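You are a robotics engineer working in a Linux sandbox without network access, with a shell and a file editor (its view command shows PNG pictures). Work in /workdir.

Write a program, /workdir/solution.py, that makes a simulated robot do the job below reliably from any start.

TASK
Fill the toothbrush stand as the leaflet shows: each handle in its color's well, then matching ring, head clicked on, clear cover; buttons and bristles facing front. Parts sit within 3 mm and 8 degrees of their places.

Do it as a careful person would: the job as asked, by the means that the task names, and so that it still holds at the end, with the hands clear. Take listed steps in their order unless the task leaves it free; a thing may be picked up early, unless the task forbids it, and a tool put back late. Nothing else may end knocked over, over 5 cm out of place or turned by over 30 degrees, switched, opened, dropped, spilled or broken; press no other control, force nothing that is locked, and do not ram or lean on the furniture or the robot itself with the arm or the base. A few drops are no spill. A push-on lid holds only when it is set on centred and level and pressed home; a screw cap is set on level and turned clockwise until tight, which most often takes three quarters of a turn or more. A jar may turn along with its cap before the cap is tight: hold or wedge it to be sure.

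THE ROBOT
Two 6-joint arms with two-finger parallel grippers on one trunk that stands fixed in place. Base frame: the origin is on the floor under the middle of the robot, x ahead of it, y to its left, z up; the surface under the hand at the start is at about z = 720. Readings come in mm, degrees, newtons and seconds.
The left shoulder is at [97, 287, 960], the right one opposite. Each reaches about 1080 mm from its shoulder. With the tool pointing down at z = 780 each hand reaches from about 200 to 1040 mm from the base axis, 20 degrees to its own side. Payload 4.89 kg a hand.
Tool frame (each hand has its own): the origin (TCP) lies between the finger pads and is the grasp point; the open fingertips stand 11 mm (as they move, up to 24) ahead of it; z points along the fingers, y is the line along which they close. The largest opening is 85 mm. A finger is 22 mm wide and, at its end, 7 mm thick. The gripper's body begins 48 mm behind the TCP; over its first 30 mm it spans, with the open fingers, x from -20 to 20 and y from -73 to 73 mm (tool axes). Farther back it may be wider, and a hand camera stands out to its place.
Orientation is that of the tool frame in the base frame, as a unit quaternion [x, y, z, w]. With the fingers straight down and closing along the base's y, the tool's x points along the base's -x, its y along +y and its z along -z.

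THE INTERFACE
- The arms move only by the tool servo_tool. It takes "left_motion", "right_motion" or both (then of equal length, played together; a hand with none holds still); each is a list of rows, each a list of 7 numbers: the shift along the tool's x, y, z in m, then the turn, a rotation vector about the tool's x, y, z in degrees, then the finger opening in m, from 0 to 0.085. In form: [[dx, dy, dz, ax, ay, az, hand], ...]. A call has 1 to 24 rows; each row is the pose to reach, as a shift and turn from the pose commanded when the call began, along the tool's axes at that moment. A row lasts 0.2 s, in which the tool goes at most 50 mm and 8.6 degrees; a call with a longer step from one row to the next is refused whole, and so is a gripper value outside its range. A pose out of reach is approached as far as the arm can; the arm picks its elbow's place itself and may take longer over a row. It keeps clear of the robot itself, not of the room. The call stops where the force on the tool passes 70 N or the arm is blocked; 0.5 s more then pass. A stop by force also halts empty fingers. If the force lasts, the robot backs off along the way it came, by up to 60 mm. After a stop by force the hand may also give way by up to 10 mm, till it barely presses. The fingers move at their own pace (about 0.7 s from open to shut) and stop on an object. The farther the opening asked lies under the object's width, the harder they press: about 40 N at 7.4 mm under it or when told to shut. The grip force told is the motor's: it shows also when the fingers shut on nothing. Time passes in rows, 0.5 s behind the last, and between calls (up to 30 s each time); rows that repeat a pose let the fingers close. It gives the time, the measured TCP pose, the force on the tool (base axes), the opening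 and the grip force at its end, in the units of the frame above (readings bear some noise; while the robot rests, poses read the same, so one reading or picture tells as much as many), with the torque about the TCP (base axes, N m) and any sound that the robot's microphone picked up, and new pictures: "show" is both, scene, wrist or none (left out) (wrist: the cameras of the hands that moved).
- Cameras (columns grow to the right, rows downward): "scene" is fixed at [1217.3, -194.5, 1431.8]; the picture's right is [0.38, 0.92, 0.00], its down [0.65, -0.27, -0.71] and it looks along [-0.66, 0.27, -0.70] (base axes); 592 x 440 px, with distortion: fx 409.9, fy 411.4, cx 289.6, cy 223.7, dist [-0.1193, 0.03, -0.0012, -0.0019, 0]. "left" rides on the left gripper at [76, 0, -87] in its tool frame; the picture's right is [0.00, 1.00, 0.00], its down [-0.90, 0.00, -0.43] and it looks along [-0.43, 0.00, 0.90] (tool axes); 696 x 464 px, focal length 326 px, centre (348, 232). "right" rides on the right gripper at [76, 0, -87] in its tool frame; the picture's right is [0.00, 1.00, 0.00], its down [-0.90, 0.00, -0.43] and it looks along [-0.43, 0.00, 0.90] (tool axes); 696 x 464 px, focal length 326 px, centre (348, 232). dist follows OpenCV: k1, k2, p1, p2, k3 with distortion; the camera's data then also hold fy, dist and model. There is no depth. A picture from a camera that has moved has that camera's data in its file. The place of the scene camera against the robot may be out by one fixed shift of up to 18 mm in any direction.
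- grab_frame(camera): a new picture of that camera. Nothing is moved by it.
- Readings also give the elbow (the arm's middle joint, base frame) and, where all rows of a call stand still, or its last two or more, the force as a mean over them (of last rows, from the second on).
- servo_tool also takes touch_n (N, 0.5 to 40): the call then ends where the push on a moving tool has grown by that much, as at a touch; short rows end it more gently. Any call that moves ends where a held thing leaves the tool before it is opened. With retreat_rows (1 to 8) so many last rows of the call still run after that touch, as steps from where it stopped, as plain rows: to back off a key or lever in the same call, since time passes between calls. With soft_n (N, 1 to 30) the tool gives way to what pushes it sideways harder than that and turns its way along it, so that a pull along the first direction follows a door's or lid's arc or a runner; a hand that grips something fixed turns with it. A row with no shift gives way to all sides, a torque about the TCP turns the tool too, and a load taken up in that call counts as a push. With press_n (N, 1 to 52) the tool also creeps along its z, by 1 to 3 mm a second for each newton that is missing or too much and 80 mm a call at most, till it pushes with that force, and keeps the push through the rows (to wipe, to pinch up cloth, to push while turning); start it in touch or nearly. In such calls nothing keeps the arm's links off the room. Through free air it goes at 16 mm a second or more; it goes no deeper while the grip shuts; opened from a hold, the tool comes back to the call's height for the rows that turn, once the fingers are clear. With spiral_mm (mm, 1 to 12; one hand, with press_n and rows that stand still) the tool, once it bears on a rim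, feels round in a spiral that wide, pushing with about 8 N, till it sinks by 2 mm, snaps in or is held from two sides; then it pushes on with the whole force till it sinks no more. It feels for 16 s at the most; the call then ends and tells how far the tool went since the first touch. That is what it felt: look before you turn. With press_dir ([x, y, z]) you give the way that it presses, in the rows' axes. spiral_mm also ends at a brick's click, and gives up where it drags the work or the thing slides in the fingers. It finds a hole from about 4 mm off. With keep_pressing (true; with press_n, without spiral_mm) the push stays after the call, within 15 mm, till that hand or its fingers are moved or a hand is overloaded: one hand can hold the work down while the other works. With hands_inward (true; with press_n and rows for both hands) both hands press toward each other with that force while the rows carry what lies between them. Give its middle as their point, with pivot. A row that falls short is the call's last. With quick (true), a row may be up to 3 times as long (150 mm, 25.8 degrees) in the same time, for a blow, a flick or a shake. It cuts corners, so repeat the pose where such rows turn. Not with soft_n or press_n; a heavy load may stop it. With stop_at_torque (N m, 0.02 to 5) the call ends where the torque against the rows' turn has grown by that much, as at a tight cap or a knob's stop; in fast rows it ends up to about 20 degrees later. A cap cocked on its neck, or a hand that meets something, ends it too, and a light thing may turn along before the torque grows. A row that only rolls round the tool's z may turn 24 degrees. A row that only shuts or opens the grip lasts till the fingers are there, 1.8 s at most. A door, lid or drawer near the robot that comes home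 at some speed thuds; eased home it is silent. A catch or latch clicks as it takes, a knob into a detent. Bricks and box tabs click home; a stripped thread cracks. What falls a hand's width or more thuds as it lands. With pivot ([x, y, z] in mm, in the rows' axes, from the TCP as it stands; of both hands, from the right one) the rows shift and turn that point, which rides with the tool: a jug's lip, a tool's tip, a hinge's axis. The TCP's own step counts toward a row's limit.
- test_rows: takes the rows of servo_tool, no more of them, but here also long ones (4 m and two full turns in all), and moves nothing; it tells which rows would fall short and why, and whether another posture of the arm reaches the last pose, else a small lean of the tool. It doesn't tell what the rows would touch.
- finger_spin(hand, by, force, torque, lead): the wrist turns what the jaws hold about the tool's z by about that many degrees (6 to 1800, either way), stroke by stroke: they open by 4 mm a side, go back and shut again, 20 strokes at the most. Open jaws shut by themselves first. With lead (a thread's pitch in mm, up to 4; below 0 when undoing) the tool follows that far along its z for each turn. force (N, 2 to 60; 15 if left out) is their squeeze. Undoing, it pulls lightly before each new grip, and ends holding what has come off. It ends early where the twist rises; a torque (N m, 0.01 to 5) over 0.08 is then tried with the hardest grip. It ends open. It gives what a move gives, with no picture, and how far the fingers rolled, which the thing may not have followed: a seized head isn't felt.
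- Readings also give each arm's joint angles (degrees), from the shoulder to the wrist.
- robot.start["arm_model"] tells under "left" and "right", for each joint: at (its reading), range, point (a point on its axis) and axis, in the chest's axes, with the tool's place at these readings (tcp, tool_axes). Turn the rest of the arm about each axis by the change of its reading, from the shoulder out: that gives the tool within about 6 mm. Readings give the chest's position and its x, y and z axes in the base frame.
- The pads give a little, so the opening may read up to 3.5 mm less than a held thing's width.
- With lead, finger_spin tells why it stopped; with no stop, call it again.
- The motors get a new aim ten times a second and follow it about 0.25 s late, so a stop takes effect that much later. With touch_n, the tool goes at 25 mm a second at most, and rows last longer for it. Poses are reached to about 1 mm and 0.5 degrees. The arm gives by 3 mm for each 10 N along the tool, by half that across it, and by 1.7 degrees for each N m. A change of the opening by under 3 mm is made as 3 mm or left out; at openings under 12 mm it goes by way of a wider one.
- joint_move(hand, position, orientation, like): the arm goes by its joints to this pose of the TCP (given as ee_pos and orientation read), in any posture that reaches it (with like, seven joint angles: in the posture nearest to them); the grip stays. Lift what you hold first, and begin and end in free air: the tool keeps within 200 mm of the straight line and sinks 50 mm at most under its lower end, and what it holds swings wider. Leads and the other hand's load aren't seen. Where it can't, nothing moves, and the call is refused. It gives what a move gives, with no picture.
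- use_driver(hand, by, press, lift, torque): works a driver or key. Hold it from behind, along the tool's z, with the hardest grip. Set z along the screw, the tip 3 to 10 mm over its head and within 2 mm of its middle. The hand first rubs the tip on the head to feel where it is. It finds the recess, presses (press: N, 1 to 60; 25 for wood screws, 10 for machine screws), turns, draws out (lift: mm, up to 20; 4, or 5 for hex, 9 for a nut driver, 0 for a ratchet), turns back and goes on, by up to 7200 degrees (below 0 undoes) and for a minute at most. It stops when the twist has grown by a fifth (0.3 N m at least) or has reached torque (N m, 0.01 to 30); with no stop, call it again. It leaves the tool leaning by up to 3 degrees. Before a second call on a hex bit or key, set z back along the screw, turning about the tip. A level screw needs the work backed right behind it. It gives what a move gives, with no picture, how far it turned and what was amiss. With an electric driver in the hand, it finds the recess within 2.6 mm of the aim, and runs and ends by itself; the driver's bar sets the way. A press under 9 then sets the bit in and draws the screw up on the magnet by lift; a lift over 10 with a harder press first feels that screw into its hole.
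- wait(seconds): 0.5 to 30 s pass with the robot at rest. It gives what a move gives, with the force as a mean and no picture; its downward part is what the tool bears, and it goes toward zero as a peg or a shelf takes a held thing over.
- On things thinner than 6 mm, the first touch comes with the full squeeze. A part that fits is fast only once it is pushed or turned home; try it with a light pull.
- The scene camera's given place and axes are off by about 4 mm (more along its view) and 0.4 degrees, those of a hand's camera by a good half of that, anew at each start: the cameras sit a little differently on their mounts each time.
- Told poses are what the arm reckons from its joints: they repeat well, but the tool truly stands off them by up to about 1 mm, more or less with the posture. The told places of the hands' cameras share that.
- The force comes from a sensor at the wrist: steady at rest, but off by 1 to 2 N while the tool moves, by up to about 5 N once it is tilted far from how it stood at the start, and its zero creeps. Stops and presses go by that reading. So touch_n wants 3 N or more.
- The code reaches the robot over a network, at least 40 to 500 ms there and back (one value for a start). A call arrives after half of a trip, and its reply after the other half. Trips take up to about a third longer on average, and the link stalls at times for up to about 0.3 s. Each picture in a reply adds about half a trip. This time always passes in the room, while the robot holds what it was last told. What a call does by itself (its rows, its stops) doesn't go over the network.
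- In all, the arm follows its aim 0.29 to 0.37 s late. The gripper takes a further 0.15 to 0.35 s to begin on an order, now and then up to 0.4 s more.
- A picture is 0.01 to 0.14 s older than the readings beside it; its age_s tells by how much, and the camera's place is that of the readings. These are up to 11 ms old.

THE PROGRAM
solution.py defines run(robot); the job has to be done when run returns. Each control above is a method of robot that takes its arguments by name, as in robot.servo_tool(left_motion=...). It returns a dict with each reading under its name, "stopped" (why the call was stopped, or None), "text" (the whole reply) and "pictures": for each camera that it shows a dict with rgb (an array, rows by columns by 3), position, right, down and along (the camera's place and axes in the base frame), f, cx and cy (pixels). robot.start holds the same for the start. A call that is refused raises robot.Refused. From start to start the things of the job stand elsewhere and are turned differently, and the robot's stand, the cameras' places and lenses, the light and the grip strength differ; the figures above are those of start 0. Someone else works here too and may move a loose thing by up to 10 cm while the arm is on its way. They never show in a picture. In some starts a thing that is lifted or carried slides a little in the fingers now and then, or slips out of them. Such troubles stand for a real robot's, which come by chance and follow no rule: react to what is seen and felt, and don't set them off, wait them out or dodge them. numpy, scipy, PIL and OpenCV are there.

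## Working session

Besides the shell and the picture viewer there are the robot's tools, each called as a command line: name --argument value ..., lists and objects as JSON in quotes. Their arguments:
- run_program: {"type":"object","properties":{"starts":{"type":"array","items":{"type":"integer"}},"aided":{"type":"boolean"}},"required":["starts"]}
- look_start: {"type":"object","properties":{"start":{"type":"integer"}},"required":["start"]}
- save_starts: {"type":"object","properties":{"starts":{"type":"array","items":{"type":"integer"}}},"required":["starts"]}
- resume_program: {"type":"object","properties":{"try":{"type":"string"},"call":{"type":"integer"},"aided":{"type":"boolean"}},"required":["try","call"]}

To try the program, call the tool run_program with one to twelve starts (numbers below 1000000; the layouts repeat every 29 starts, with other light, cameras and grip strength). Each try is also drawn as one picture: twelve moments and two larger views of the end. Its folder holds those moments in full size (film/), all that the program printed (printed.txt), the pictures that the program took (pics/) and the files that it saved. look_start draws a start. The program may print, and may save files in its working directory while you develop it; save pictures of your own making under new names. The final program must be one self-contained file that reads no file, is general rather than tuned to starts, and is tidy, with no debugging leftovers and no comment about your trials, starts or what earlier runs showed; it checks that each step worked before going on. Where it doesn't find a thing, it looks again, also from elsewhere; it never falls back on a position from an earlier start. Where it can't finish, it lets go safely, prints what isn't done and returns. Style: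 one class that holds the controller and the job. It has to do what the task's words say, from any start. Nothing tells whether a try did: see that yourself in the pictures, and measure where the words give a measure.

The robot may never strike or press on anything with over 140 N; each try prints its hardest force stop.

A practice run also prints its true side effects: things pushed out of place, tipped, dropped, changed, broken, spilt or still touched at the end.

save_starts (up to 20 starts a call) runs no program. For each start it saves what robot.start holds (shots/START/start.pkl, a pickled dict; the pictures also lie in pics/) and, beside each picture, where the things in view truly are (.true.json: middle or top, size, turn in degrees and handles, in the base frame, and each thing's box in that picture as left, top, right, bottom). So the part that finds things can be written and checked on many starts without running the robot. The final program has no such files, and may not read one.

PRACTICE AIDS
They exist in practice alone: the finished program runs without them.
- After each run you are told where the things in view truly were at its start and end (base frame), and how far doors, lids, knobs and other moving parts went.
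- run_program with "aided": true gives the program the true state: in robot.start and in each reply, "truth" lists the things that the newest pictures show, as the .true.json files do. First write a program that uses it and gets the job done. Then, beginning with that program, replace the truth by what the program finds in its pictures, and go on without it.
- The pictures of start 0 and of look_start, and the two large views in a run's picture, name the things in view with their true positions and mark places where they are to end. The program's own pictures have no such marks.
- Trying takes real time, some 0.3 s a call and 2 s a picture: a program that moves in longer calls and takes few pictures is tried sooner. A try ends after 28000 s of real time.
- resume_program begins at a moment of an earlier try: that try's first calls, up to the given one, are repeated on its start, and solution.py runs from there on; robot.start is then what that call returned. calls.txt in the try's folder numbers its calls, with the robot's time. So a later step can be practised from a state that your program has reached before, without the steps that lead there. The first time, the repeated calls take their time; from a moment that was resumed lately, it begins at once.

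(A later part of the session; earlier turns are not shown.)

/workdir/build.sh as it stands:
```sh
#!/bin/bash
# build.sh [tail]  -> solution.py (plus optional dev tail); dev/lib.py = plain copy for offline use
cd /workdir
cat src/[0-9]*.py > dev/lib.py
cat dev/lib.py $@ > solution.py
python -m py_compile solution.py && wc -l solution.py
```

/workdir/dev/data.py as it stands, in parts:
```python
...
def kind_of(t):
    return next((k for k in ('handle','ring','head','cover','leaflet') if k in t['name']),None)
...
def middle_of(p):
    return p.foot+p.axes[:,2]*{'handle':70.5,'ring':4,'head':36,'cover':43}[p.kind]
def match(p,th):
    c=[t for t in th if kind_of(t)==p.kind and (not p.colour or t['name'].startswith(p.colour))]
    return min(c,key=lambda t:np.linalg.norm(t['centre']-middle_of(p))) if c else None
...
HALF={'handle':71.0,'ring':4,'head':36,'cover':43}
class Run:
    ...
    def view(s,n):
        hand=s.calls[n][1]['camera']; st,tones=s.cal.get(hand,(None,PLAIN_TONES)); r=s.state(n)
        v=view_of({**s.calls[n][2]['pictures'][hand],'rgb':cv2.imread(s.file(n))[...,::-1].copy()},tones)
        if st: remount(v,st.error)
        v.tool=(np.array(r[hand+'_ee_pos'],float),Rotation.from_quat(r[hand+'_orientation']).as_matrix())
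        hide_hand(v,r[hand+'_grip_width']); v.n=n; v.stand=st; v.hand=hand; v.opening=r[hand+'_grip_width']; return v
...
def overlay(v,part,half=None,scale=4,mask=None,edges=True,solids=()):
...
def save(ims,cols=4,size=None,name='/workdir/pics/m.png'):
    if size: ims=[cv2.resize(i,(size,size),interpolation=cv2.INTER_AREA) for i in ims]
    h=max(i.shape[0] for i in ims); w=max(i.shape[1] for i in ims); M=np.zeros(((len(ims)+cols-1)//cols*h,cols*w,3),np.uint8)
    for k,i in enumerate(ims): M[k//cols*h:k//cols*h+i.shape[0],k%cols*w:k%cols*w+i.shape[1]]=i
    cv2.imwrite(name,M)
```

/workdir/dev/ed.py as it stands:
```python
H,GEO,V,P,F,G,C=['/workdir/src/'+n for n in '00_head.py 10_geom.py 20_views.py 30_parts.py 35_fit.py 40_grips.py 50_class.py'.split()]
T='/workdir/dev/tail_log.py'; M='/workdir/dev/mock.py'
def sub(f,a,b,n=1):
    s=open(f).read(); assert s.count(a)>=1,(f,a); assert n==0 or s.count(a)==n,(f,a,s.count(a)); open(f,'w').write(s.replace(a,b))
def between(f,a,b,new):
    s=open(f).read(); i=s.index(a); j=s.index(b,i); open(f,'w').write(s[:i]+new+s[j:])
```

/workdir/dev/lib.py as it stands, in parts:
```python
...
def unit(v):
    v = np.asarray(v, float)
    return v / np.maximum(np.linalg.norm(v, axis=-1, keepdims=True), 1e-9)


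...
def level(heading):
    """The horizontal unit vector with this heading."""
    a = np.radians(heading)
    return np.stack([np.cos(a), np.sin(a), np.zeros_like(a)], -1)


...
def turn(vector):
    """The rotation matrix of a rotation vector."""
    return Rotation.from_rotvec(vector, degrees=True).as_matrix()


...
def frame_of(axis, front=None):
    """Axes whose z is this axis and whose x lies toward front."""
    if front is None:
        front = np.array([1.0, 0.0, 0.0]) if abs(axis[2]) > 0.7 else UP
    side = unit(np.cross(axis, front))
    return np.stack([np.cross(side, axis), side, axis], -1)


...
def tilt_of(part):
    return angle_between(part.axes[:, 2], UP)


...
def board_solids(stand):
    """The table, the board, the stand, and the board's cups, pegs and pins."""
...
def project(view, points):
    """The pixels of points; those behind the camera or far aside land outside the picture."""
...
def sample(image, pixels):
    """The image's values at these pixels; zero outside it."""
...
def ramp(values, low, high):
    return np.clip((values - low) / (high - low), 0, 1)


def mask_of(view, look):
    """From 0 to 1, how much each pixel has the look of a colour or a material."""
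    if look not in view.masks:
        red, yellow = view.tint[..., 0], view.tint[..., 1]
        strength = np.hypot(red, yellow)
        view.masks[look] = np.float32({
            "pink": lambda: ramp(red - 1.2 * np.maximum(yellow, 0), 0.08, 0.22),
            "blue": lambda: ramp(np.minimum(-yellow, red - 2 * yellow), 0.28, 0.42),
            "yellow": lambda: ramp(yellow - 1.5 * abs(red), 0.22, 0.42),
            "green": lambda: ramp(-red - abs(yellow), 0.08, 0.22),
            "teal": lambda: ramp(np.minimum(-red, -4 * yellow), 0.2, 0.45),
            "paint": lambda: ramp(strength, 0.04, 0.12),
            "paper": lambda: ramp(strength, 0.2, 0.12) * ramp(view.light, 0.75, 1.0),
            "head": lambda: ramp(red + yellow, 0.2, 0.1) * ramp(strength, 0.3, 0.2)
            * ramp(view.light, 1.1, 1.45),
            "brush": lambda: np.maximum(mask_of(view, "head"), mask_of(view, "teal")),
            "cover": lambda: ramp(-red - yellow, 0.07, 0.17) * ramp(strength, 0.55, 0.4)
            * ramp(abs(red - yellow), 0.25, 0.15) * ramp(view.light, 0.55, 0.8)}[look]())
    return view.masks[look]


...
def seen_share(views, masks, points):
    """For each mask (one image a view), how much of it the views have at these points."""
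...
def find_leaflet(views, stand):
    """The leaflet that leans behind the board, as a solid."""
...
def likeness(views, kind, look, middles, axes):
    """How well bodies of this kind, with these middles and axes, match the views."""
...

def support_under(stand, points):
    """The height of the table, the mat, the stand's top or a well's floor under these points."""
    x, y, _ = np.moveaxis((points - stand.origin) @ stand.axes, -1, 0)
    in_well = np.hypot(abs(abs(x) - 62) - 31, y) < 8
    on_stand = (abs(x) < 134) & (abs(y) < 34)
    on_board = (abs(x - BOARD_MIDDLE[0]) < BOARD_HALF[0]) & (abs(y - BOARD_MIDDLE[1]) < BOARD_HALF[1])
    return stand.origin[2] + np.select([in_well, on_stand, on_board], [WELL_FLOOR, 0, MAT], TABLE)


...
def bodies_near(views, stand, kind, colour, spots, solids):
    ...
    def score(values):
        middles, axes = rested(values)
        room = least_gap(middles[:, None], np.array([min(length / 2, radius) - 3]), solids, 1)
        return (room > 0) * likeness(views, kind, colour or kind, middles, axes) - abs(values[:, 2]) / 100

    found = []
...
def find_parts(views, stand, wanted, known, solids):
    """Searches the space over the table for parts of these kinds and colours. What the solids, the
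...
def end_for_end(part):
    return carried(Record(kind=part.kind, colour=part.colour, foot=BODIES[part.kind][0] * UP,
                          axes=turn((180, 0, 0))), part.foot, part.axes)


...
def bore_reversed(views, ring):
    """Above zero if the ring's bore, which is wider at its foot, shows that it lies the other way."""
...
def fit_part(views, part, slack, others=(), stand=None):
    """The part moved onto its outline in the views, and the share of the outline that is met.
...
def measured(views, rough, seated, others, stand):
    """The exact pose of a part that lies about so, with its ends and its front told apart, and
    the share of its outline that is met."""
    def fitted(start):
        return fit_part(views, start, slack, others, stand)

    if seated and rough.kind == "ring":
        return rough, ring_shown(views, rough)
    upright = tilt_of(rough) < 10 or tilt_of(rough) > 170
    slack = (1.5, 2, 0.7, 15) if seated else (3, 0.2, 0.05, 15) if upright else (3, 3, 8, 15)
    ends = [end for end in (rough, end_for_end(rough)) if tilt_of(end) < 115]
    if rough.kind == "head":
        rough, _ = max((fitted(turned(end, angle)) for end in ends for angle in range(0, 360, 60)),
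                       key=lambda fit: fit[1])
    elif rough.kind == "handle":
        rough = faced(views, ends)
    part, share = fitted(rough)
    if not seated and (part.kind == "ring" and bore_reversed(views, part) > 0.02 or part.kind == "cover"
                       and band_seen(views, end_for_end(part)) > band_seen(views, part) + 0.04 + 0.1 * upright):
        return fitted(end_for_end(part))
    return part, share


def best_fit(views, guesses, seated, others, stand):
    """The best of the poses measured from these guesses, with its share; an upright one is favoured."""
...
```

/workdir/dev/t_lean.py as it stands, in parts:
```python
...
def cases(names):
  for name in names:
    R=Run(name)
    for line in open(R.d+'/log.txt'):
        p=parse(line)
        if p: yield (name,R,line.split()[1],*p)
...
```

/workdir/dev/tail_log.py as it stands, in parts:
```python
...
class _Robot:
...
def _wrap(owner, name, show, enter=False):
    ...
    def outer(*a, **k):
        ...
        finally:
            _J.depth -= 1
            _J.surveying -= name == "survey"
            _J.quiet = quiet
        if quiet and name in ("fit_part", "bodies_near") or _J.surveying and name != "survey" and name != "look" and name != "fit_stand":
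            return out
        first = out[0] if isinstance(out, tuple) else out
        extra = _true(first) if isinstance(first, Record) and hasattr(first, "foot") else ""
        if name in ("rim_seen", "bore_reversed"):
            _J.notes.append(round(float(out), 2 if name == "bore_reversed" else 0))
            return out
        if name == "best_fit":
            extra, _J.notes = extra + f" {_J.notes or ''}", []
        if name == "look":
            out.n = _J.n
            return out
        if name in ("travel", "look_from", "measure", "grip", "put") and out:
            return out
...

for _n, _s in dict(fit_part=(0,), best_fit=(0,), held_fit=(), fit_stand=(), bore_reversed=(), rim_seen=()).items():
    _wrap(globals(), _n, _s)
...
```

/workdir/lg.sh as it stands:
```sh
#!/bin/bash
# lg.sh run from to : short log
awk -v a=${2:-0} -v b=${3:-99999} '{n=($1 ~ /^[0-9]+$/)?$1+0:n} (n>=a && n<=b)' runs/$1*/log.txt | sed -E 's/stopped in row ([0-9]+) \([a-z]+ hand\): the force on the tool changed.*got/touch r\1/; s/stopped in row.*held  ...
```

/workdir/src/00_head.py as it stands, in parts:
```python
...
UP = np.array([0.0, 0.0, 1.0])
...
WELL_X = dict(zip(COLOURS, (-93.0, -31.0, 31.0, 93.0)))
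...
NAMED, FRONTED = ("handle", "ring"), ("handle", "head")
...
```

View /workdir/pics/m.png

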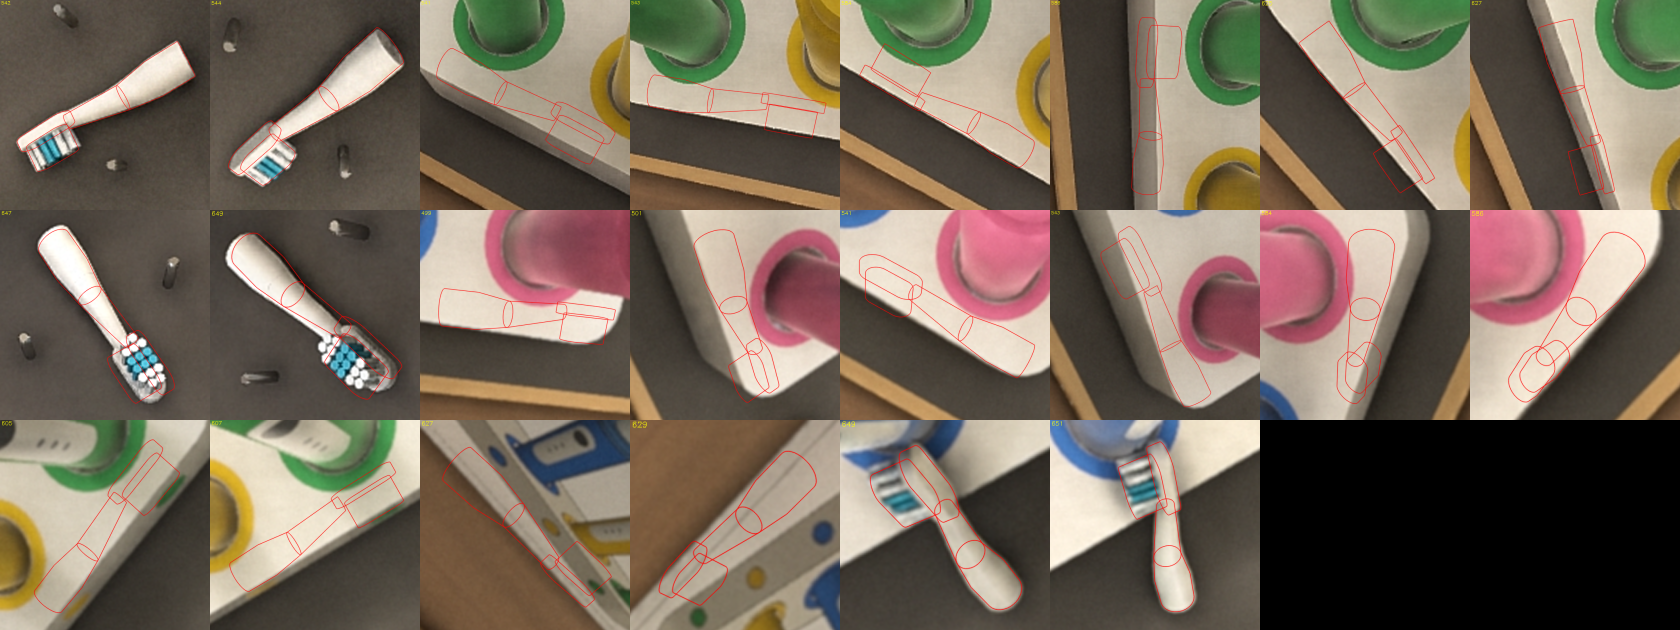

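```bash
cd /workdir/dev && sed -i 's/, rim_seen=())/, band_seen=())/; s/("rim_seen", "bore_reversed")/("band_seen", "bore_reversed")/; s/round(float(out), 2 if name == "bore_reversed" else 0)/round(float(out), 2)/' tail_log.py && cat > t_resurvey.py <<'EOF'
from data import *
def surveys(name):
    R=Run(name)
    for line in open(R.d+'/log.txt'):
        if 'survey ()' in line:
            n=int(line.split()[0]); ns=[k for k in R.shots if k<=n][-7:]
            th={}
            for k in ns:
                for t in R.calls[k][2]['truth']: th[(t['name'],tuple(t['centre']))]=t
            yield R,n,ns,list(th.values())
def setup(R,ns,th):
    vs=[R.view(k) for k in ns]; st=vs[-1].stand; known=[]; loose=[]
    for t in th:
        k=kind_of(t)
        if k in HALF:
            c=np.array(t['centre'],float); x,y,_=(c-st.origin)@st.axes
            if abs(y)<6 and min(abs(x-w) for w in WELL_X.values())<6 and t['tilt']<5 and c[2]>800:
                known.append(Record(kind=k,colour=t['name'].split()[0] if k in NAMED else None,foot=c-HALF[k]*UP,axes=turn((t['yaw']-90)*UP)))
            else: loose.append(t)
    return vs,st,known,loose
if __name__=='__main__':
  for name in sys.argv[1:]:
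    for R,n,ns,th in surveys(name):
        vs,st,known,loose=setup(R,ns,th)
        if not any(kind_of(t)!='cover' and kind_of(t)!='ring' and t['tilt']>10 for t in loose): continue
        lf=find_leaflet(vs,st)
        wanted=[(k,t['name'].split()[0] if k in NAMED else None) for k in ('handle','cover','head','ring') for t in loose if kind_of(t)==k]
        t0=time.time(); found=find_parts(vs,st,wanted,known,board_solids(st)+[lf]); out=[]
        for p in found:
            t=match(p,loose); d=np.linalg.norm(middle_of(p)-t['centre'])
            if d>4 or p.kind=='head': out.append('%s d%.0f T%.0f/%.0f s%.2f'%(p.kind,d,tilt_of(p),t['tilt'],p.share))
        print(name,n,len(found),'of',len(wanted),out,'%.0fs'%(time.time()-t0))
EOF
cat > /tmp/t.py <<'EOF'
import sys; sys.path.insert(0,'/workdir/dev')
from t_resurvey import *
ims=[]
for name,at in (('018_start11',540),('018_start18',539),('018_start20',497)):
    for R,n,ns,th in surveys(name):
        if n!=at: continue
        vs,st,known,loose=setup(R,ns,th)
        t=[t for t in loose if kind_of(t)=='head' and t['tilt']>10][0]
        for v in vs:
            c=project(v,np.array(t['centre'],float)).astype(int)
            M=np.float32([[3,0,-(c[0]-35)*3],[0,3,-(c[1]-35)*3]])
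            ims.append(cv2.warpAffine(np.uint8(v.rgb[...,::-1]),M,(210,210)))
            if 35<c[0]<660 and 35<c[1]<430:
                w=v.tint[c[1]-30:c[1]+30,c[0]-30:c[0]+30].reshape(-1,2); sc=-w[:,0]+0.7*np.minimum(w[:,1],0)*0-abs(w[:,1]+0.0-0.6*w[:,0]); print(w[np.argsort(-sc)[:8]].mean(0),end=' ')
        p=st.origin+st.axes@(-31,0,0)+19*level(np.arange(0,360,30.)); print('\nblue',np.median(np.vstack([sample(v.tint,project(v,p)) for v in vs]),0))
save(ims,7)
EOF
python /tmp/t.py; python t_resurvey.py 018_start11 018_start18 018_start20 018_start21
```

```text
[-0.71 -0.56] [-0.84 -0.63] [-1.09 -0.77] [-0.71 -0.56] [-1.04 -0.74] 
blue [-0.48 -0.74]
[-0.83 -0.63] [-0.84 -0.64] [-0.89 -0.68] [-0.56 -0.48] 
blue [-0.51 -0.79]
[-0.52 -0.47] [-0.39 -0.47] [-0.37 -0.36] [-0.59 -0.75] [-0.67 -0.54] 
blue [-0.38 -0.66]
018_start11 540 8 of 8 ['head d2 T0/0 s0.90', 'head d2 T0/0 s0.93', 'head d2 T90/92 s0.94', 'ring d90 T0/180 s0.64'] 7s
018_start18 539 7 of 7 ['cover d7 T73/90 s0.79', 'head d1 T0/0 s0.91', 'head d1 T0/0 s0.91', 'head d127 T93/0 s0.57'] 6s
018_start18 645 5 of 5 ['head d103 T0/90 s0.43'] 3s
018_start20 497 7 of 7 ['head d1 T0/0 s0.94', 'head d1 T0/0 s0.93', 'head d79 T94/47 s0.70'] 5s
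018_start20 603 5 of 5 ['head d99 T89/47 s0.60'] 3s
018_start20 625 5 of 5 ['head d52 T91/47 s0.52'] 3s
018_start20 647 5 of 5 ['head d3 T50/47 s0.76'] 3s
```

View /workdir/pics/m.png

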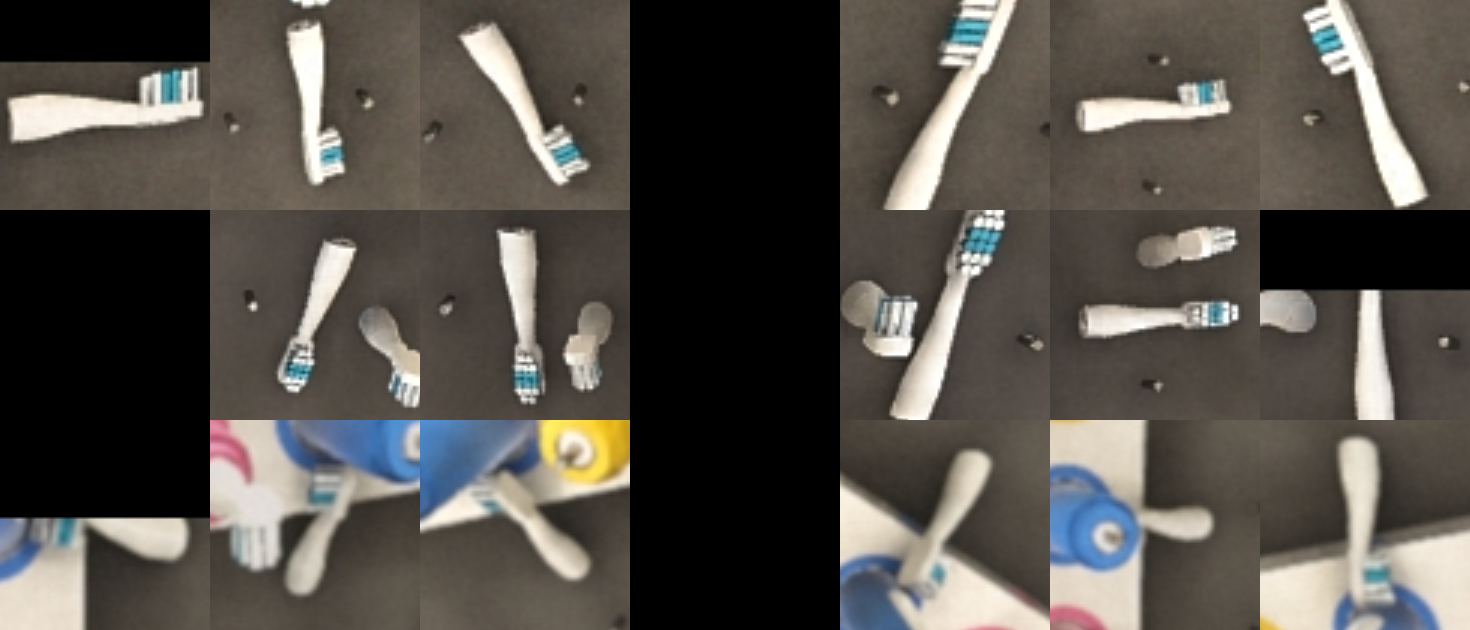

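```bash
cd /workdir/dev && cat > /tmp/e.py <<'EOF'
import sys; sys.path.insert(0,'/workdir/dev')
from ed import *
sub(V,'''"teal": lambda: ramp(np.minimum(-red, -4 * yellow), 0.2, 0.45),''','''"teal": lambda: ramp(np.minimum(-red, -4 * yellow), 0.2, 0.45) * ramp(yellow - 1.35 * red, -0.02, 0.1),''')
sub(P,'''def support_under(''','''def bristles_seen(views, places):
    """From 0 to 1, how plainly the views have a head's teal bristles about these places."""
    points = places[..., None, :] + 4.5 * np.vstack([np.eye(3), -np.eye(3), np.zeros(3)])
    return ramp(seen_share(views, [mask_of(view, "teal") for view in views], points).max(-1), 0.02, 0.2)


def support_under(''')
sub(P,'''        return (room > 0) * likeness(views, kind, colour or kind, middles, axes) - abs(values[:, 2]) / 100
''','''        match = (room > 0) * likeness(views, kind, colour or kind, middles, axes)
        if kind == "head" and sway:
            match *= 0.3 + 0.7 * bristles_seen(views, middles + np.multiply.outer((-24, 24), axes)).max(0)
        return match - abs(values[:, 2]) / 100
''')
sub(F,'''        return fitted(end_for_end(part))
    return part, share
''','''        return fitted(end_for_end(part))
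    if part.kind == "head" and not (seated or upright):
        share *= 0.4 + 0.6 * bristles_seen(views, part.foot + part.axes @ (3, 0, 60))
    return part, share
''')
EOF
python /tmp/e.py; cd ..; ./build.sh dev/tail_log.py; cd dev; python t_resurvey.py 018_start11 018_start18 018_start20 018_start21; cat > /tmp/t.py <<'EOF'
import sys; sys.path.insert(0,'/workdir/dev')
from t_lean import *
for name,R,what,ns,p,tc,tt,sh in cases(['018_start11','018_start18','018_start20','018_start21']):
    if p.kind=='head' and what=='best_fit' and 10<tilt_of(p)<170:
        vs=[R.view(n) for n in ns]; q,s=measured(vs,p,False,[],vs[0].stand)
        print(name,ns,sh,'->%.2f'%s,'T%.0f/%.0f'%(tilt_of(q),tt),(middle_of(q)-tc).round(),bristles_seen(vs,q.foot+q.axes@(3,0,60)))
EOF
python /tmp/t.py
```

```text
1786 solution.py
018_start11 540 8 of 8 ['head d2 T0/0 s0.90', 'head d2 T0/0 s0.93', 'head d2 T90/92 s0.94', 'ring d90 T0/180 s0.64'] 6s
018_start18 539 7 of 7 ['cover d7 T73/90 s0.79', 'head d1 T0/0 s0.91', 'head d1 T0/0 s0.91', 'head d40 T0/90 s0.31'] 4s
018_start18 645 5 of 5 ['head d2 T89/90 s0.93'] 3s
018_start20 497 7 of 7 ['head d1 T0/0 s0.95', 'head d1 T0/0 s0.93', 'head d32 T76/47 s0.26'] 5s
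018_start20 603 5 of 5 ['head d78 T0/47 s0.36'] 3s
018_start20 625 5 of 5 ['head d171 T0/47 s0.32'] 3s
018_start20 647 5 of 5 ['head d2 T46/47 s0.77'] 3s
018_start11 [542, 544] 0.88 ->0.88 T91/92 [-0. -0. -1.] 1.0
018_start18 [541, 543] 0.43 ->0.15 T100/0 [-16. 127.  -4.] 0.0
018_start18 [584, 586] 0.63 ->0.25 T103/0 [-28. 129. -24.] 0.0
018_start18 [625, 627] 0.67 ->0.24 T88/90 [ 68. 131.  -5.] 0.0
018_start18 [647, 649] 0.93 ->0.77 T93/90 [-1. -0. -0.] 1.0
018_start20 [499, 501] 0.36 ->0.19 T84/47 [-57.  65.   0.] 0.0
018_start20 [541, 543] 0.48 ->0.18 T102/47 [-48.  70.   1.] 0.0
018_start20 [584, 586] 0.37 ->0.16 T55/47 [-49.  71.  -9.] 0.0
018_start20 [605, 607] 0.54 ->0.21 T69/47 [100.  16.  -2.] 0.0
018_start20 [627, 629] 0.45 ->0.19 T99/47 [-16. 171. -31.] 0.0
018_start20 [649, 651] 0.76 ->0.77 T46/47 [ 1. -0. -1.] 1.0
```

```bash
cd /workdir/dev && cat > /tmp/t.py <<'EOF'
import sys; sys.path.insert(0,'/workdir/dev')
from t_resurvey import *
import lib
for R,n,ns,th in surveys('018_start11'):
    print(n,[(t['name'],t['centre'],t['tilt']) for t in th if kind_of(t)=='ring'])
EOF
python /tmp/t.py; python sm.py 018_start11 | cut -c1-220 | head -40
```

```text
66 [('pink name ring', [453.0, -193.0, 731.0], 52), ('blue name ring', [915.0, -231.0, 724.0], 0), ('yellow name ring', [494.0, -173.0, 736.0], 0), ('green name ring', [865.0, -137.0, 736.0], 0)]
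133 [('pink name ring', [453.0, -193.0, 731.0], 52), ('blue name ring', [915.0, -231.0, 724.0], 0), ('yellow name ring', [494.0, -173.0, 736.0], 0), ('green name ring', [865.0, -137.0, 736.0], 0)]
366 [('pink name ring', [637.0, 12.0, 857.0], 0), ('blue name ring', [699.0, 13.0, 857.0], 0), ('yellow name ring', [576.0, -119.0, 736.0], 0), ('green name ring', [865.0, -137.0, 736.0], 0)]
540 [('pink name ring', [637.0, 12.0, 857.0], 0), ('blue name ring', [699.0, 13.0, 857.0], 0), ('yellow name ring', [761.0, 12.0, 857.0], 180), ('green name ring', [822.0, 13.0, 857.0], 0)]
755 [('pink name ring', [637.0, 12.0, 857.0], 0), ('blue name ring', [700.0, 13.0, 857.0], 0), ('yellow name ring', [761.0, 12.0, 857.0], 180), ('green name ring', [823.0, 13.0, 857.0], 0)]
== 018_start11
SURVEY
66 handle pink: (ha-30/-30) Pr23 h-0 (ha0/0)
97 handle blue: (ha39/40) Pr11 THUD THUD PUT-F ASIDE SURVEY (ha41/41) Pr16 h-0 (ha-1/0)
166 handle yellow: (ha61/60) Pl118 (ha54/60) Pl109 h-1 (ha7/6) (ha-0/-1)
218 handle green: (ha-46/-55) (ha-55/-55) Pl11 h-1 (ha0/0)
253 ring pink: Pl35 h0 (ha1/0)
285 ring blue: Pr30 Pr0 h2 (ha-0/0)
330 ring yellow: Pr1 THUD PUT-F ASIDE SURVEY Pr68>rest h2 Pr55 h8 (ha-1/-1)
429 ring green: Pr0 h1 (ha0/0)
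465 head pink: (he26/25) Pr6 h13 click1/12.4 (he-0/0)
507 head blue: (he-41/-40) Pr7 THUD THUD PUT-F ASIDE SURVEY (he97/-15) Pr124>rest h-1 (he-34/-32) Pr14 h12 click1/12.4 (he-1/-1)
608 head yellow: (he11/10) Pr33 h12 click1/12.4 (he-1/-1)
648 head green: (he54/55) Pr15 h12 click0/12.4 (he0/-1)
689 cover pink: Pr0 h-0
719 cover blue: Pr4 THUD PUT-F ASIDE SURVEY Pr43>rest h-0 Pr111 h-4
815 cover yellow: Pr92 h70 h70 h70 PUT-F h-4 ASIDE Pr64>rest h-0 Pr77 h-2
1002 cover green: Pr6 h-0
```

```bash
cd /workdir && W=200 ./lg.sh 018_start11 330 428 | grep -E "best_fit|plan|lower|ring" | head -30; echo; grep -hE "best_fit.* ring .*\[[-0-9., ]+\] \[" runs/01[5-8]*/log.txt | sed -E 's/.*y[-0-9.]+ T([0-9.]+)@[-0-9]+> ([0-9.]+)\) TRUE \[([^]]*)\] y[-0-9.]+ T([0-9]+) d\[[^]]*\] (\[[^]]*\]) .*/T\1 true\4 \5/' | tr '\n' ';'
```

```text
 330 best_fit (<blue handle 698.5,13,806.4 y-0.4 T0.5@72> 0.63) y0 T0 d[-0.5 -0. -2.6] 
 330 > fill (ring yellow) t=719
 334 best_fit (<yellow ring 494.5,-174.1,734.6 y90 T0.0@91> 0.62) y40 T0 d[ 0.5 -1.1 -1.4] [-0.09, -0.07, -0.27]
 334 plan_for <plan right c1 pos[ 0. 0. 26.35] tilt0 cam-120 trueFalse to yellow>
 337 fit_part (<yellow ring 493.7,-173.6,734.6 y90 T0.0@90> 0.98) y40 T0 d[-0.3 -0.6 -1.4]
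 <yellow ring 575.7,-119.2,734.2 y90 T0.0@42> y35 T0 d[-0.3 -0.2 -1.8]
 <green ring 864.5,-137.3,734.2 y90 T0.0@-60> y0 T0 d[-0.5 -0.3 -1.8]
 371 best_fit (<yellow ring 575.3,-119.9,735.3 y90 T180.0@-41> 0.84) y35 T0 d[-0.7 -0.9 -0.7] [0.07, 0.13, -0.51]
 371 plan_for <plan right c68 pos[ 8.7 12.96 -13.67] tilt120 cam-124 trueFalse to <yellow ring 594.6,-137.7,740.5 y138.9 T90.0@-41>>
 375 fit_part (<yellow ring 575.5,-118.7,735.3 y90 T180.0@-46> 0.98) y35 T0 d[-0.5 0.3 -0.7]
 392 lower  h=2.0 F[-0.4 -0.1 -0.7] grip 21.1 25.4
 398 best_fit (<yellow ring 596.1,-137.7,740.6 y137.8 T91.2@-41> 0.89) y49 T90 d[ 0.1 -0.7 -1.4] [-0.07, -0.09, -0.15]
 398 plan_for <plan right c55 pos[ 8.81 13.12 19.8 ] tilt45 cam56 trueFalse to yellow>
 401 fit_part (<yellow ring 594.8,-136.6,740.6 y137.8 T91.2@-41> 0.84) y49 T90 d[-1.2 0.4 -1.4]
 419 lower  h=7.9 F[ 0.8 -1. -0.3] grip 20.5 25.9
 425 best_fit (<yellow ring 761.1,12,855.2 y-90 T0.0@0> 1.00) y138 T180 d[ 0.1 -0. -1.8] 

T52.9 true53 [-0.32, -0.31, -0.74];T0.0 true0 [-0.17, -0.16, -0.24];T0.0 true0 [-0.22, -0.22, 0.45];T0.0 true0 [-0.34];T0.0 true0 [-0.39, -0.39, 0.08];T140.4 true0 [-0.44, -0.42, 0.16];T0.0 true0 [-0.36, -0.35, 0.27];T14.4 true0 [-0.09, -0.32, 0.15];T51.8 true49 [-0.57, -0.51, -0.06];T0.0 true0 [-1.07, -0.66, 0.01];T180.0 true0 [0.08, -0.76, -0.08];T19.6 true0 [0.06, 0.08, -0.01];T4.0 true0 [0.18, 0.2, -0.14];T15.7 true0 [0.1, 0.1, -0.49];T143.0 true0 [0.1, 0.1, 0.21];T4.9 true0 [0.1, 0.09, -0.1];T4.9 true0 [-0.12, -0.36, -0.03];T0.0 true0 [-0.35, -0.35, -0.28];T0.0 true0 [-0.32, -0.32, -0.27];T0.0 true0 [-0.33, -0.33, 0.04];T4.0 true0 [-0.46, -0.46, -0.53];T0.0 true0 [-0.38, -0.38, -0.01];T179.4 true180 [-0.31, 0.38, 0.19];T180.0 true180 [0.3, 0.5, -0.3];T90.2 true90 [-0.12, -0.13, -0.31];T0.0 true0 [-0.37, -0.36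, -0.02];T49.9 true51 [-0.49, -0.5, -0.53];T0.0 true0 [-0.37, -0.36, 0.09];T180.0 true0 [0.01, 0.18, -0.41];T88.1 true90 [0.3, 0.28, -0.12];T90.3 true90 [-0.05, -0.05, -0.09];T2.4 true0 [-0.33, -0.32, -0.47];T0.0 true0 [-0.28, -0.27, 0.08];T0.0 true0 [-0.3, -0.3, 0.12];T0.0 true0 [-0.35, -0.35, -0.29];T0.0 true0 [-0.32, -0.31, -0.31];T0.0 true0 [-0.32, -0.32, -0.07];T0.0 true0 [-0.33, -0.32, -0.27];T0.0 true0 [-0.37, -0.37, 0.09];T0.0 true0 [-0.33, -0.33, 0.08];T180.0 true180 [-0.69, -0.71, 0.2];T180.0 true180 [-0.66, -0.68, -0.7];T180.0 true180 [-0.54, -0.54, 0.03];T90.6 true90 [-0.14, -0.16, -0.02];T0.0 true0 [-0.31, -0.3, 0.06];T52.5 true53 [-0.54, -0.36, -0.58];T56.7 true58 [-0.38, -0.38, -0.21];T3.2 true0 [-0.38, -0.37, -0.46];T49.3 true51 [-0.67, -0.66, -0.33];T0.0 true0 [-0.53, -0.65, -0.59];T0.0 true0 [-0.37, -0.34, -0.15];T0.0 true0 [-0.09, -0.07, -0.27];T180.0 true0 [0.07, 0.13, -0.51];T91.2 true90 [-0.07, -0.09, -0.15];T0.0 true0 [-0.31, -0.31, -0.13];T180.0 true180 [-0.75, -0.76, -0.14];T88.1 true90 [-0.32, -0.32, 0.63];T0.0 true0 [-0.22, -0.23, -0.19];T0.0 true0 [-0.26, -0.25, -0.37];T0.0 true0 [-0.32, -0.32, 0.02];T0.0 true0 [-0.3, -0.29, -0.36];T0.0 true0 [-0.28, -0.29, -0.04];T0.0 true0 [-0.61, -0.63, -0.35];T0.0 true0 [-0.59, -0.62, -0.66];T0.0 true0 [-0.59, -0.61, -0.61];T0.0 true0 [-0.6, -0.59, -0.59];T0.0 true0 [-0.6, -0.6, -0.69];T52.9 true52 [-0.54, 0.42, -0.55];T49.0 true52 [-0.44, -0.46, -0.19];T0.0 true0 [-0.2, -0.2, -0.29];T0.0 true0 [-0.34, -0.34, -0.38];T0.0 true0 [-0.2, -0.17, -0.01];T2.1 true0 [-0.31, -0.31, -0.39];
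```

```bash
cd /workdir/dev && cat > /tmp/t.py <<'EOF'
import sys; sys.path.insert(0,'/workdir/dev')
from t_lean import *
ims=[]
for name,R,what,ns,p,tc,tt,sh in cases(['018_start11']):
    if p.kind=='ring' and what=='best_fit' and p.foot[2]<830:
        print(ns,'T%.0f/%.0f'%(tilt_of(p),tt),(middle_of(p)-tc).round(1),[round(bore_reversed([R.view(n)],p),2) for n in ns])
        for n in ns[-2:]: ims.append(overlay(R.view(n),p,edges=False,scale=5))
save(ims,6,270)
EOF
python /tmp/t.py
```

```text
[255, 257] T49/51 [ 0.3 -1.3 -1. ] [np.float64(-0.27), np.float64(-0.4)]
[289, 292] T0/0 [ 0.5 -0.7 -0.1] [np.float64(-0.3), np.float64(-0.34)]
[297, 299] T0/0 [-0.2  0.2  0.2] [np.float64(-0.2), np.float64(-0.17)]
[332, 334] T0/0 [ 0.5 -1.1 -1.4] [np.float64(-0.14), np.float64(0.05)]
[369, 371] T180/0 [-0.7 -0.9 -0.7] [np.float64(0.21), np.float64(0.17)]
[396, 398] T91/90 [ 0.1 -0.7 -1.4] [0.0, np.float64(-0.07)]
[431, 433] T0/0 [-0.4 -0.7 -1. ] [np.float64(-0.17), np.float64(-0.14)]
```

View /workdir/pics/m.png

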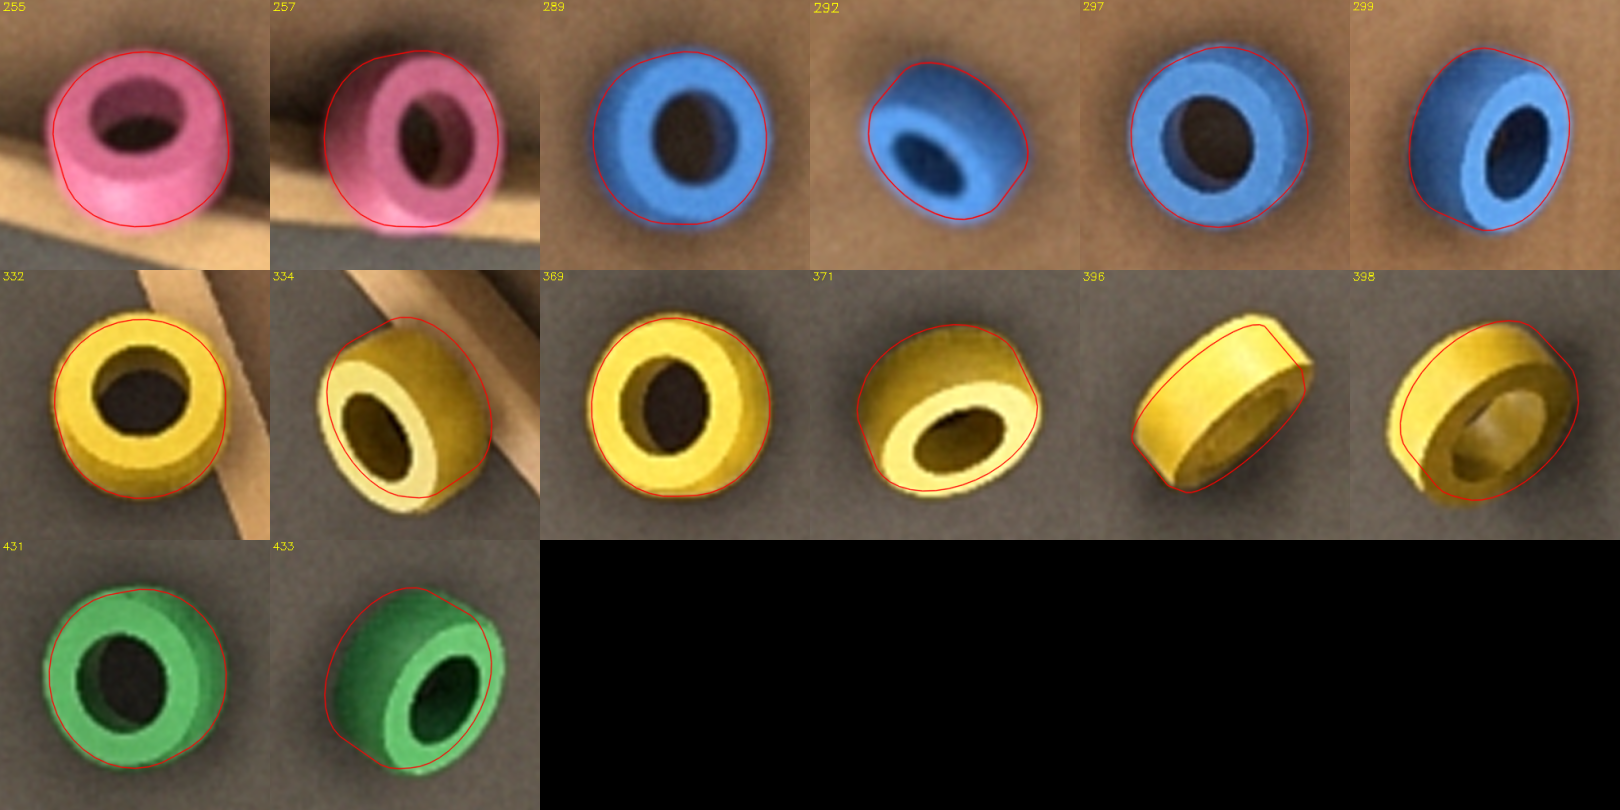

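```bash
cd /workdir/dev && cat > t_bore.py <<'EOF'
from t_lean import *
RUNS=['015_start10','015_start3','016_start10','016_start11','016_start25','016_start3','017_start11','017_start14','017_start25','017_start5','018_start11','018_start18','018_start20','018_start21']
def load():
    if os.path.exists('/tmp/rings.pkl'): return pickle.load(open('/tmp/rings.pkl','rb'))
    C=[]
    for name,R,what,ns,p,tc,tt,sh in cases(RUNS):
        if p.kind=='ring' and what=='best_fit' and p.foot[2]<800 and np.linalg.norm(middle_of(p)-tc)<6:
            vs=[R.view(n) for n in ns[-2:]]
            if tt in (0,180):
                ax=UP*(1 if tt==0 else -1); mid=middle_of(p); p=Record(kind='ring',colour=p.colour,foot=mid-4*ax,axes=frame_of(ax))
            for v in vs:
                c=project(v,middle_of(p)).astype(int); x0,y0=np.maximum(c-60,0)
                for k in ('rgb','free','tint','light','whiteness'): setattr(v,k,np.ascontiguousarray(getattr(v,k)[y0:y0+120,x0:x0+120]))
                v.centre=v.centre-(x0,y0)
            C.append((name,vs,p,tt))
    pickle.dump(C,open('/tmp/rings.pkl','wb')); return C
def bore_width(view, ring, face):
    around, radii = level(np.arange(0, 360, 10.0)), np.arange(3.0, 9.05, 0.15)
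    terms, circle = np.column_stack([around[:, :2], np.ones(len(around))]), np.zeros(3)
    ring, _ = fit_part([view], ring, (2, 0.05, 0.05, 0))
    middle = face * UP
    for _ in range(3):
        pixels = project(view, ring.foot + (middle + radii[:, None] * around[:, None]) @ ring.axes.T)
        colours = sample(view.rgb, pixels)
        unlike = np.linalg.norm(colours - np.median(colours[:, abs(radii - 7.6) < 0.5], axis=(0, 1)), axis=-1)
        weights = np.maximum(-np.diff(unlike, axis=1), 0) ** P1 * np.exp(-unlike[:, 1:] / P2) + 1e-9
        edges = weights @ (radii[1:] - 0.075) / weights.sum(1)
        trust = free = sample(view.free, pixels).min(1) + 1e-6
        for _ in range(4):
            circle = np.linalg.lstsq(terms * trust[:, None], edges * trust, rcond=None)[0]
            trust = free / (1 + ((terms @ circle - edges) / 0.3) ** 2)
        middle = middle + circle * (1, 1, 0)
    return circle[2], trust.mean()
if __name__=='__main__':
  C=load(); print(len(C))
  for P1,P2 in ((2,40),(3,40),(3,80),(4,150)):
    out={}
    for name,vs,p,tt in C:
        for k,v in enumerate(vs):
            f=unit(v.position-p.foot)@p.axes[:,2]
            if abs(f)>0.4:
                r,t=bore_width(v,p,8.0*(f>0))
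                out.setdefault(('flat' if tt in (0,180) else 'edge' if abs(tt-90)<5 else 'lean','top' if f>0 else 'foot','steep' if abs(f)>0.8 else 'slant'),[]).append((r,t))
    print(P1,P2)
    for k,v in sorted(out.items()):
        v=np.array(v); print('  ',k,len(v),np.percentile(v[:,0],[0,10,50,90,100]),'trust',np.percentile(v[:,1],[0,50]))
EOF
python t_bore.py
```

```text
71
2 40
   ('edge', 'foot', 'slant') 2 [6.53 6.53 6.54 6.55 6.55] trust [0.61 0.65]
   ('edge', 'top', 'slant') 4 [5.45 5.57 5.9  6.08 6.14] trust [0.56 0.66]
   ('flat', 'foot', 'slant') 6 [6.48 6.53 6.67 6.69 6.7 ] trust [0.9  0.92]
   ('flat', 'foot', 'steep') 6 [6.49 6.49 6.56 6.61 6.62] trust [0.91 0.96]
   ('flat', 'top', 'slant') 51 [5.83 5.88 5.99 6.09 6.24] trust [0.92 0.95]
   ('flat', 'top', 'steep') 51 [5.82 5.88 5.95 6.04 6.19] trust [0.95 0.97]
   ('lean', 'top', 'slant') 7 [5.84 5.85 5.93 6.04 6.11] trust [0.85 0.95]
   ('lean', 'top', 'steep') 9 [5.79 5.83 5.87 5.97 5.97] trust [0.88 0.92]
3 40
   ('edge', 'foot', 'slant') 2 [6.59 6.59 6.59 6.59 6.6 ] trust [0.69 0.7 ]
   ('edge', 'top', 'slant') 4 [5.51 5.6  5.84 6.07 6.15] trust [0.55 0.68]
   ('flat', 'foot', 'slant') 6 [6.44 6.49 6.64 6.66 6.66] trust [0.89 0.91]
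   ('flat', 'foot', 'steep') 6 [6.44 6.44 6.53 6.58 6.59] trust [0.9  0.95]
   ('flat', 'top', 'slant') 51 [5.79 5.84 5.92 6.04 6.18] trust [0.9  0.95]
   ('flat', 'top', 'steep') 51 [5.79 5.84 5.9  6.   6.14] trust [0.95 0.97]
   ('lean', 'top', 'slant') 7 [5.79 5.8  5.88 5.94 6.02] trust [0.85 0.95]
   ('lean', 'top', 'steep') 9 [5.74 5.78 5.82 5.9  5.94] trust [0.86 0.92]
3 80
   ('edge', 'foot', 'slant') 2 [6.56 6.56 6.57 6.57 6.57] trust [0.7 0.7]
   ('edge', 'top', 'slant') 4 [5.44 5.54 5.81 6.06 6.16] trust [0.54 0.68]
   ('flat', 'foot', 'slant') 6 [6.36 6.4  6.55 6.58 6.59] trust [0.88 0.92]
   ('flat', 'foot', 'steep') 6 [6.33 6.33 6.43 6.49 6.49] trust [0.89 0.94]
   ('flat', 'top', 'slant') 51 [5.65 5.72 5.82 5.95 6.09] trust [0.91 0.95]
   ('flat', 'top', 'steep') 51 [5.73 5.77 5.82 5.94 6.06] trust [0.95 0.97]
   ('lean', 'top', 'slant') 7 [5.71 5.73 5.75 5.86 5.89] trust [0.88 0.95]
   ('lean', 'top', 'steep') 9 [5.67 5.68 5.75 5.84 5.87] trust [0.85 0.9 ]
4 150
   ('edge', 'foot', 'slant') 2 [6.57 6.57 6.58 6.59 6.59] trust [0.71 0.72]
   ('edge', 'top', 'slant') 4 [5.44 5.54 5.79 6.19 6.35] trust [0.58 0.66]
   ('flat', 'foot', 'slant') 6 [6.32 6.36 6.49 6.54 6.56] trust [0.87 0.91]
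   ('flat', 'foot', 'steep') 6 [6.26 6.28 6.38 6.45 6.45] trust [0.84 0.92]
   ('flat', 'top', 'slant') 51 [5.5  5.61 5.76 5.89 6.03] trust [0.87 0.94]
   ('flat', 'top', 'steep') 51 [5.67 5.7  5.78 5.91 6.02] trust [0.94 0.97]
   ('lean', 'top', 'slant') 7 [5.59 5.65 5.71 5.81 5.82] trust [0.89 0.95]
   ('lean', 'top', 'steep') 9 [5.58 5.6  5.7  5.82 5.84] trust [0.83 0.89]
```

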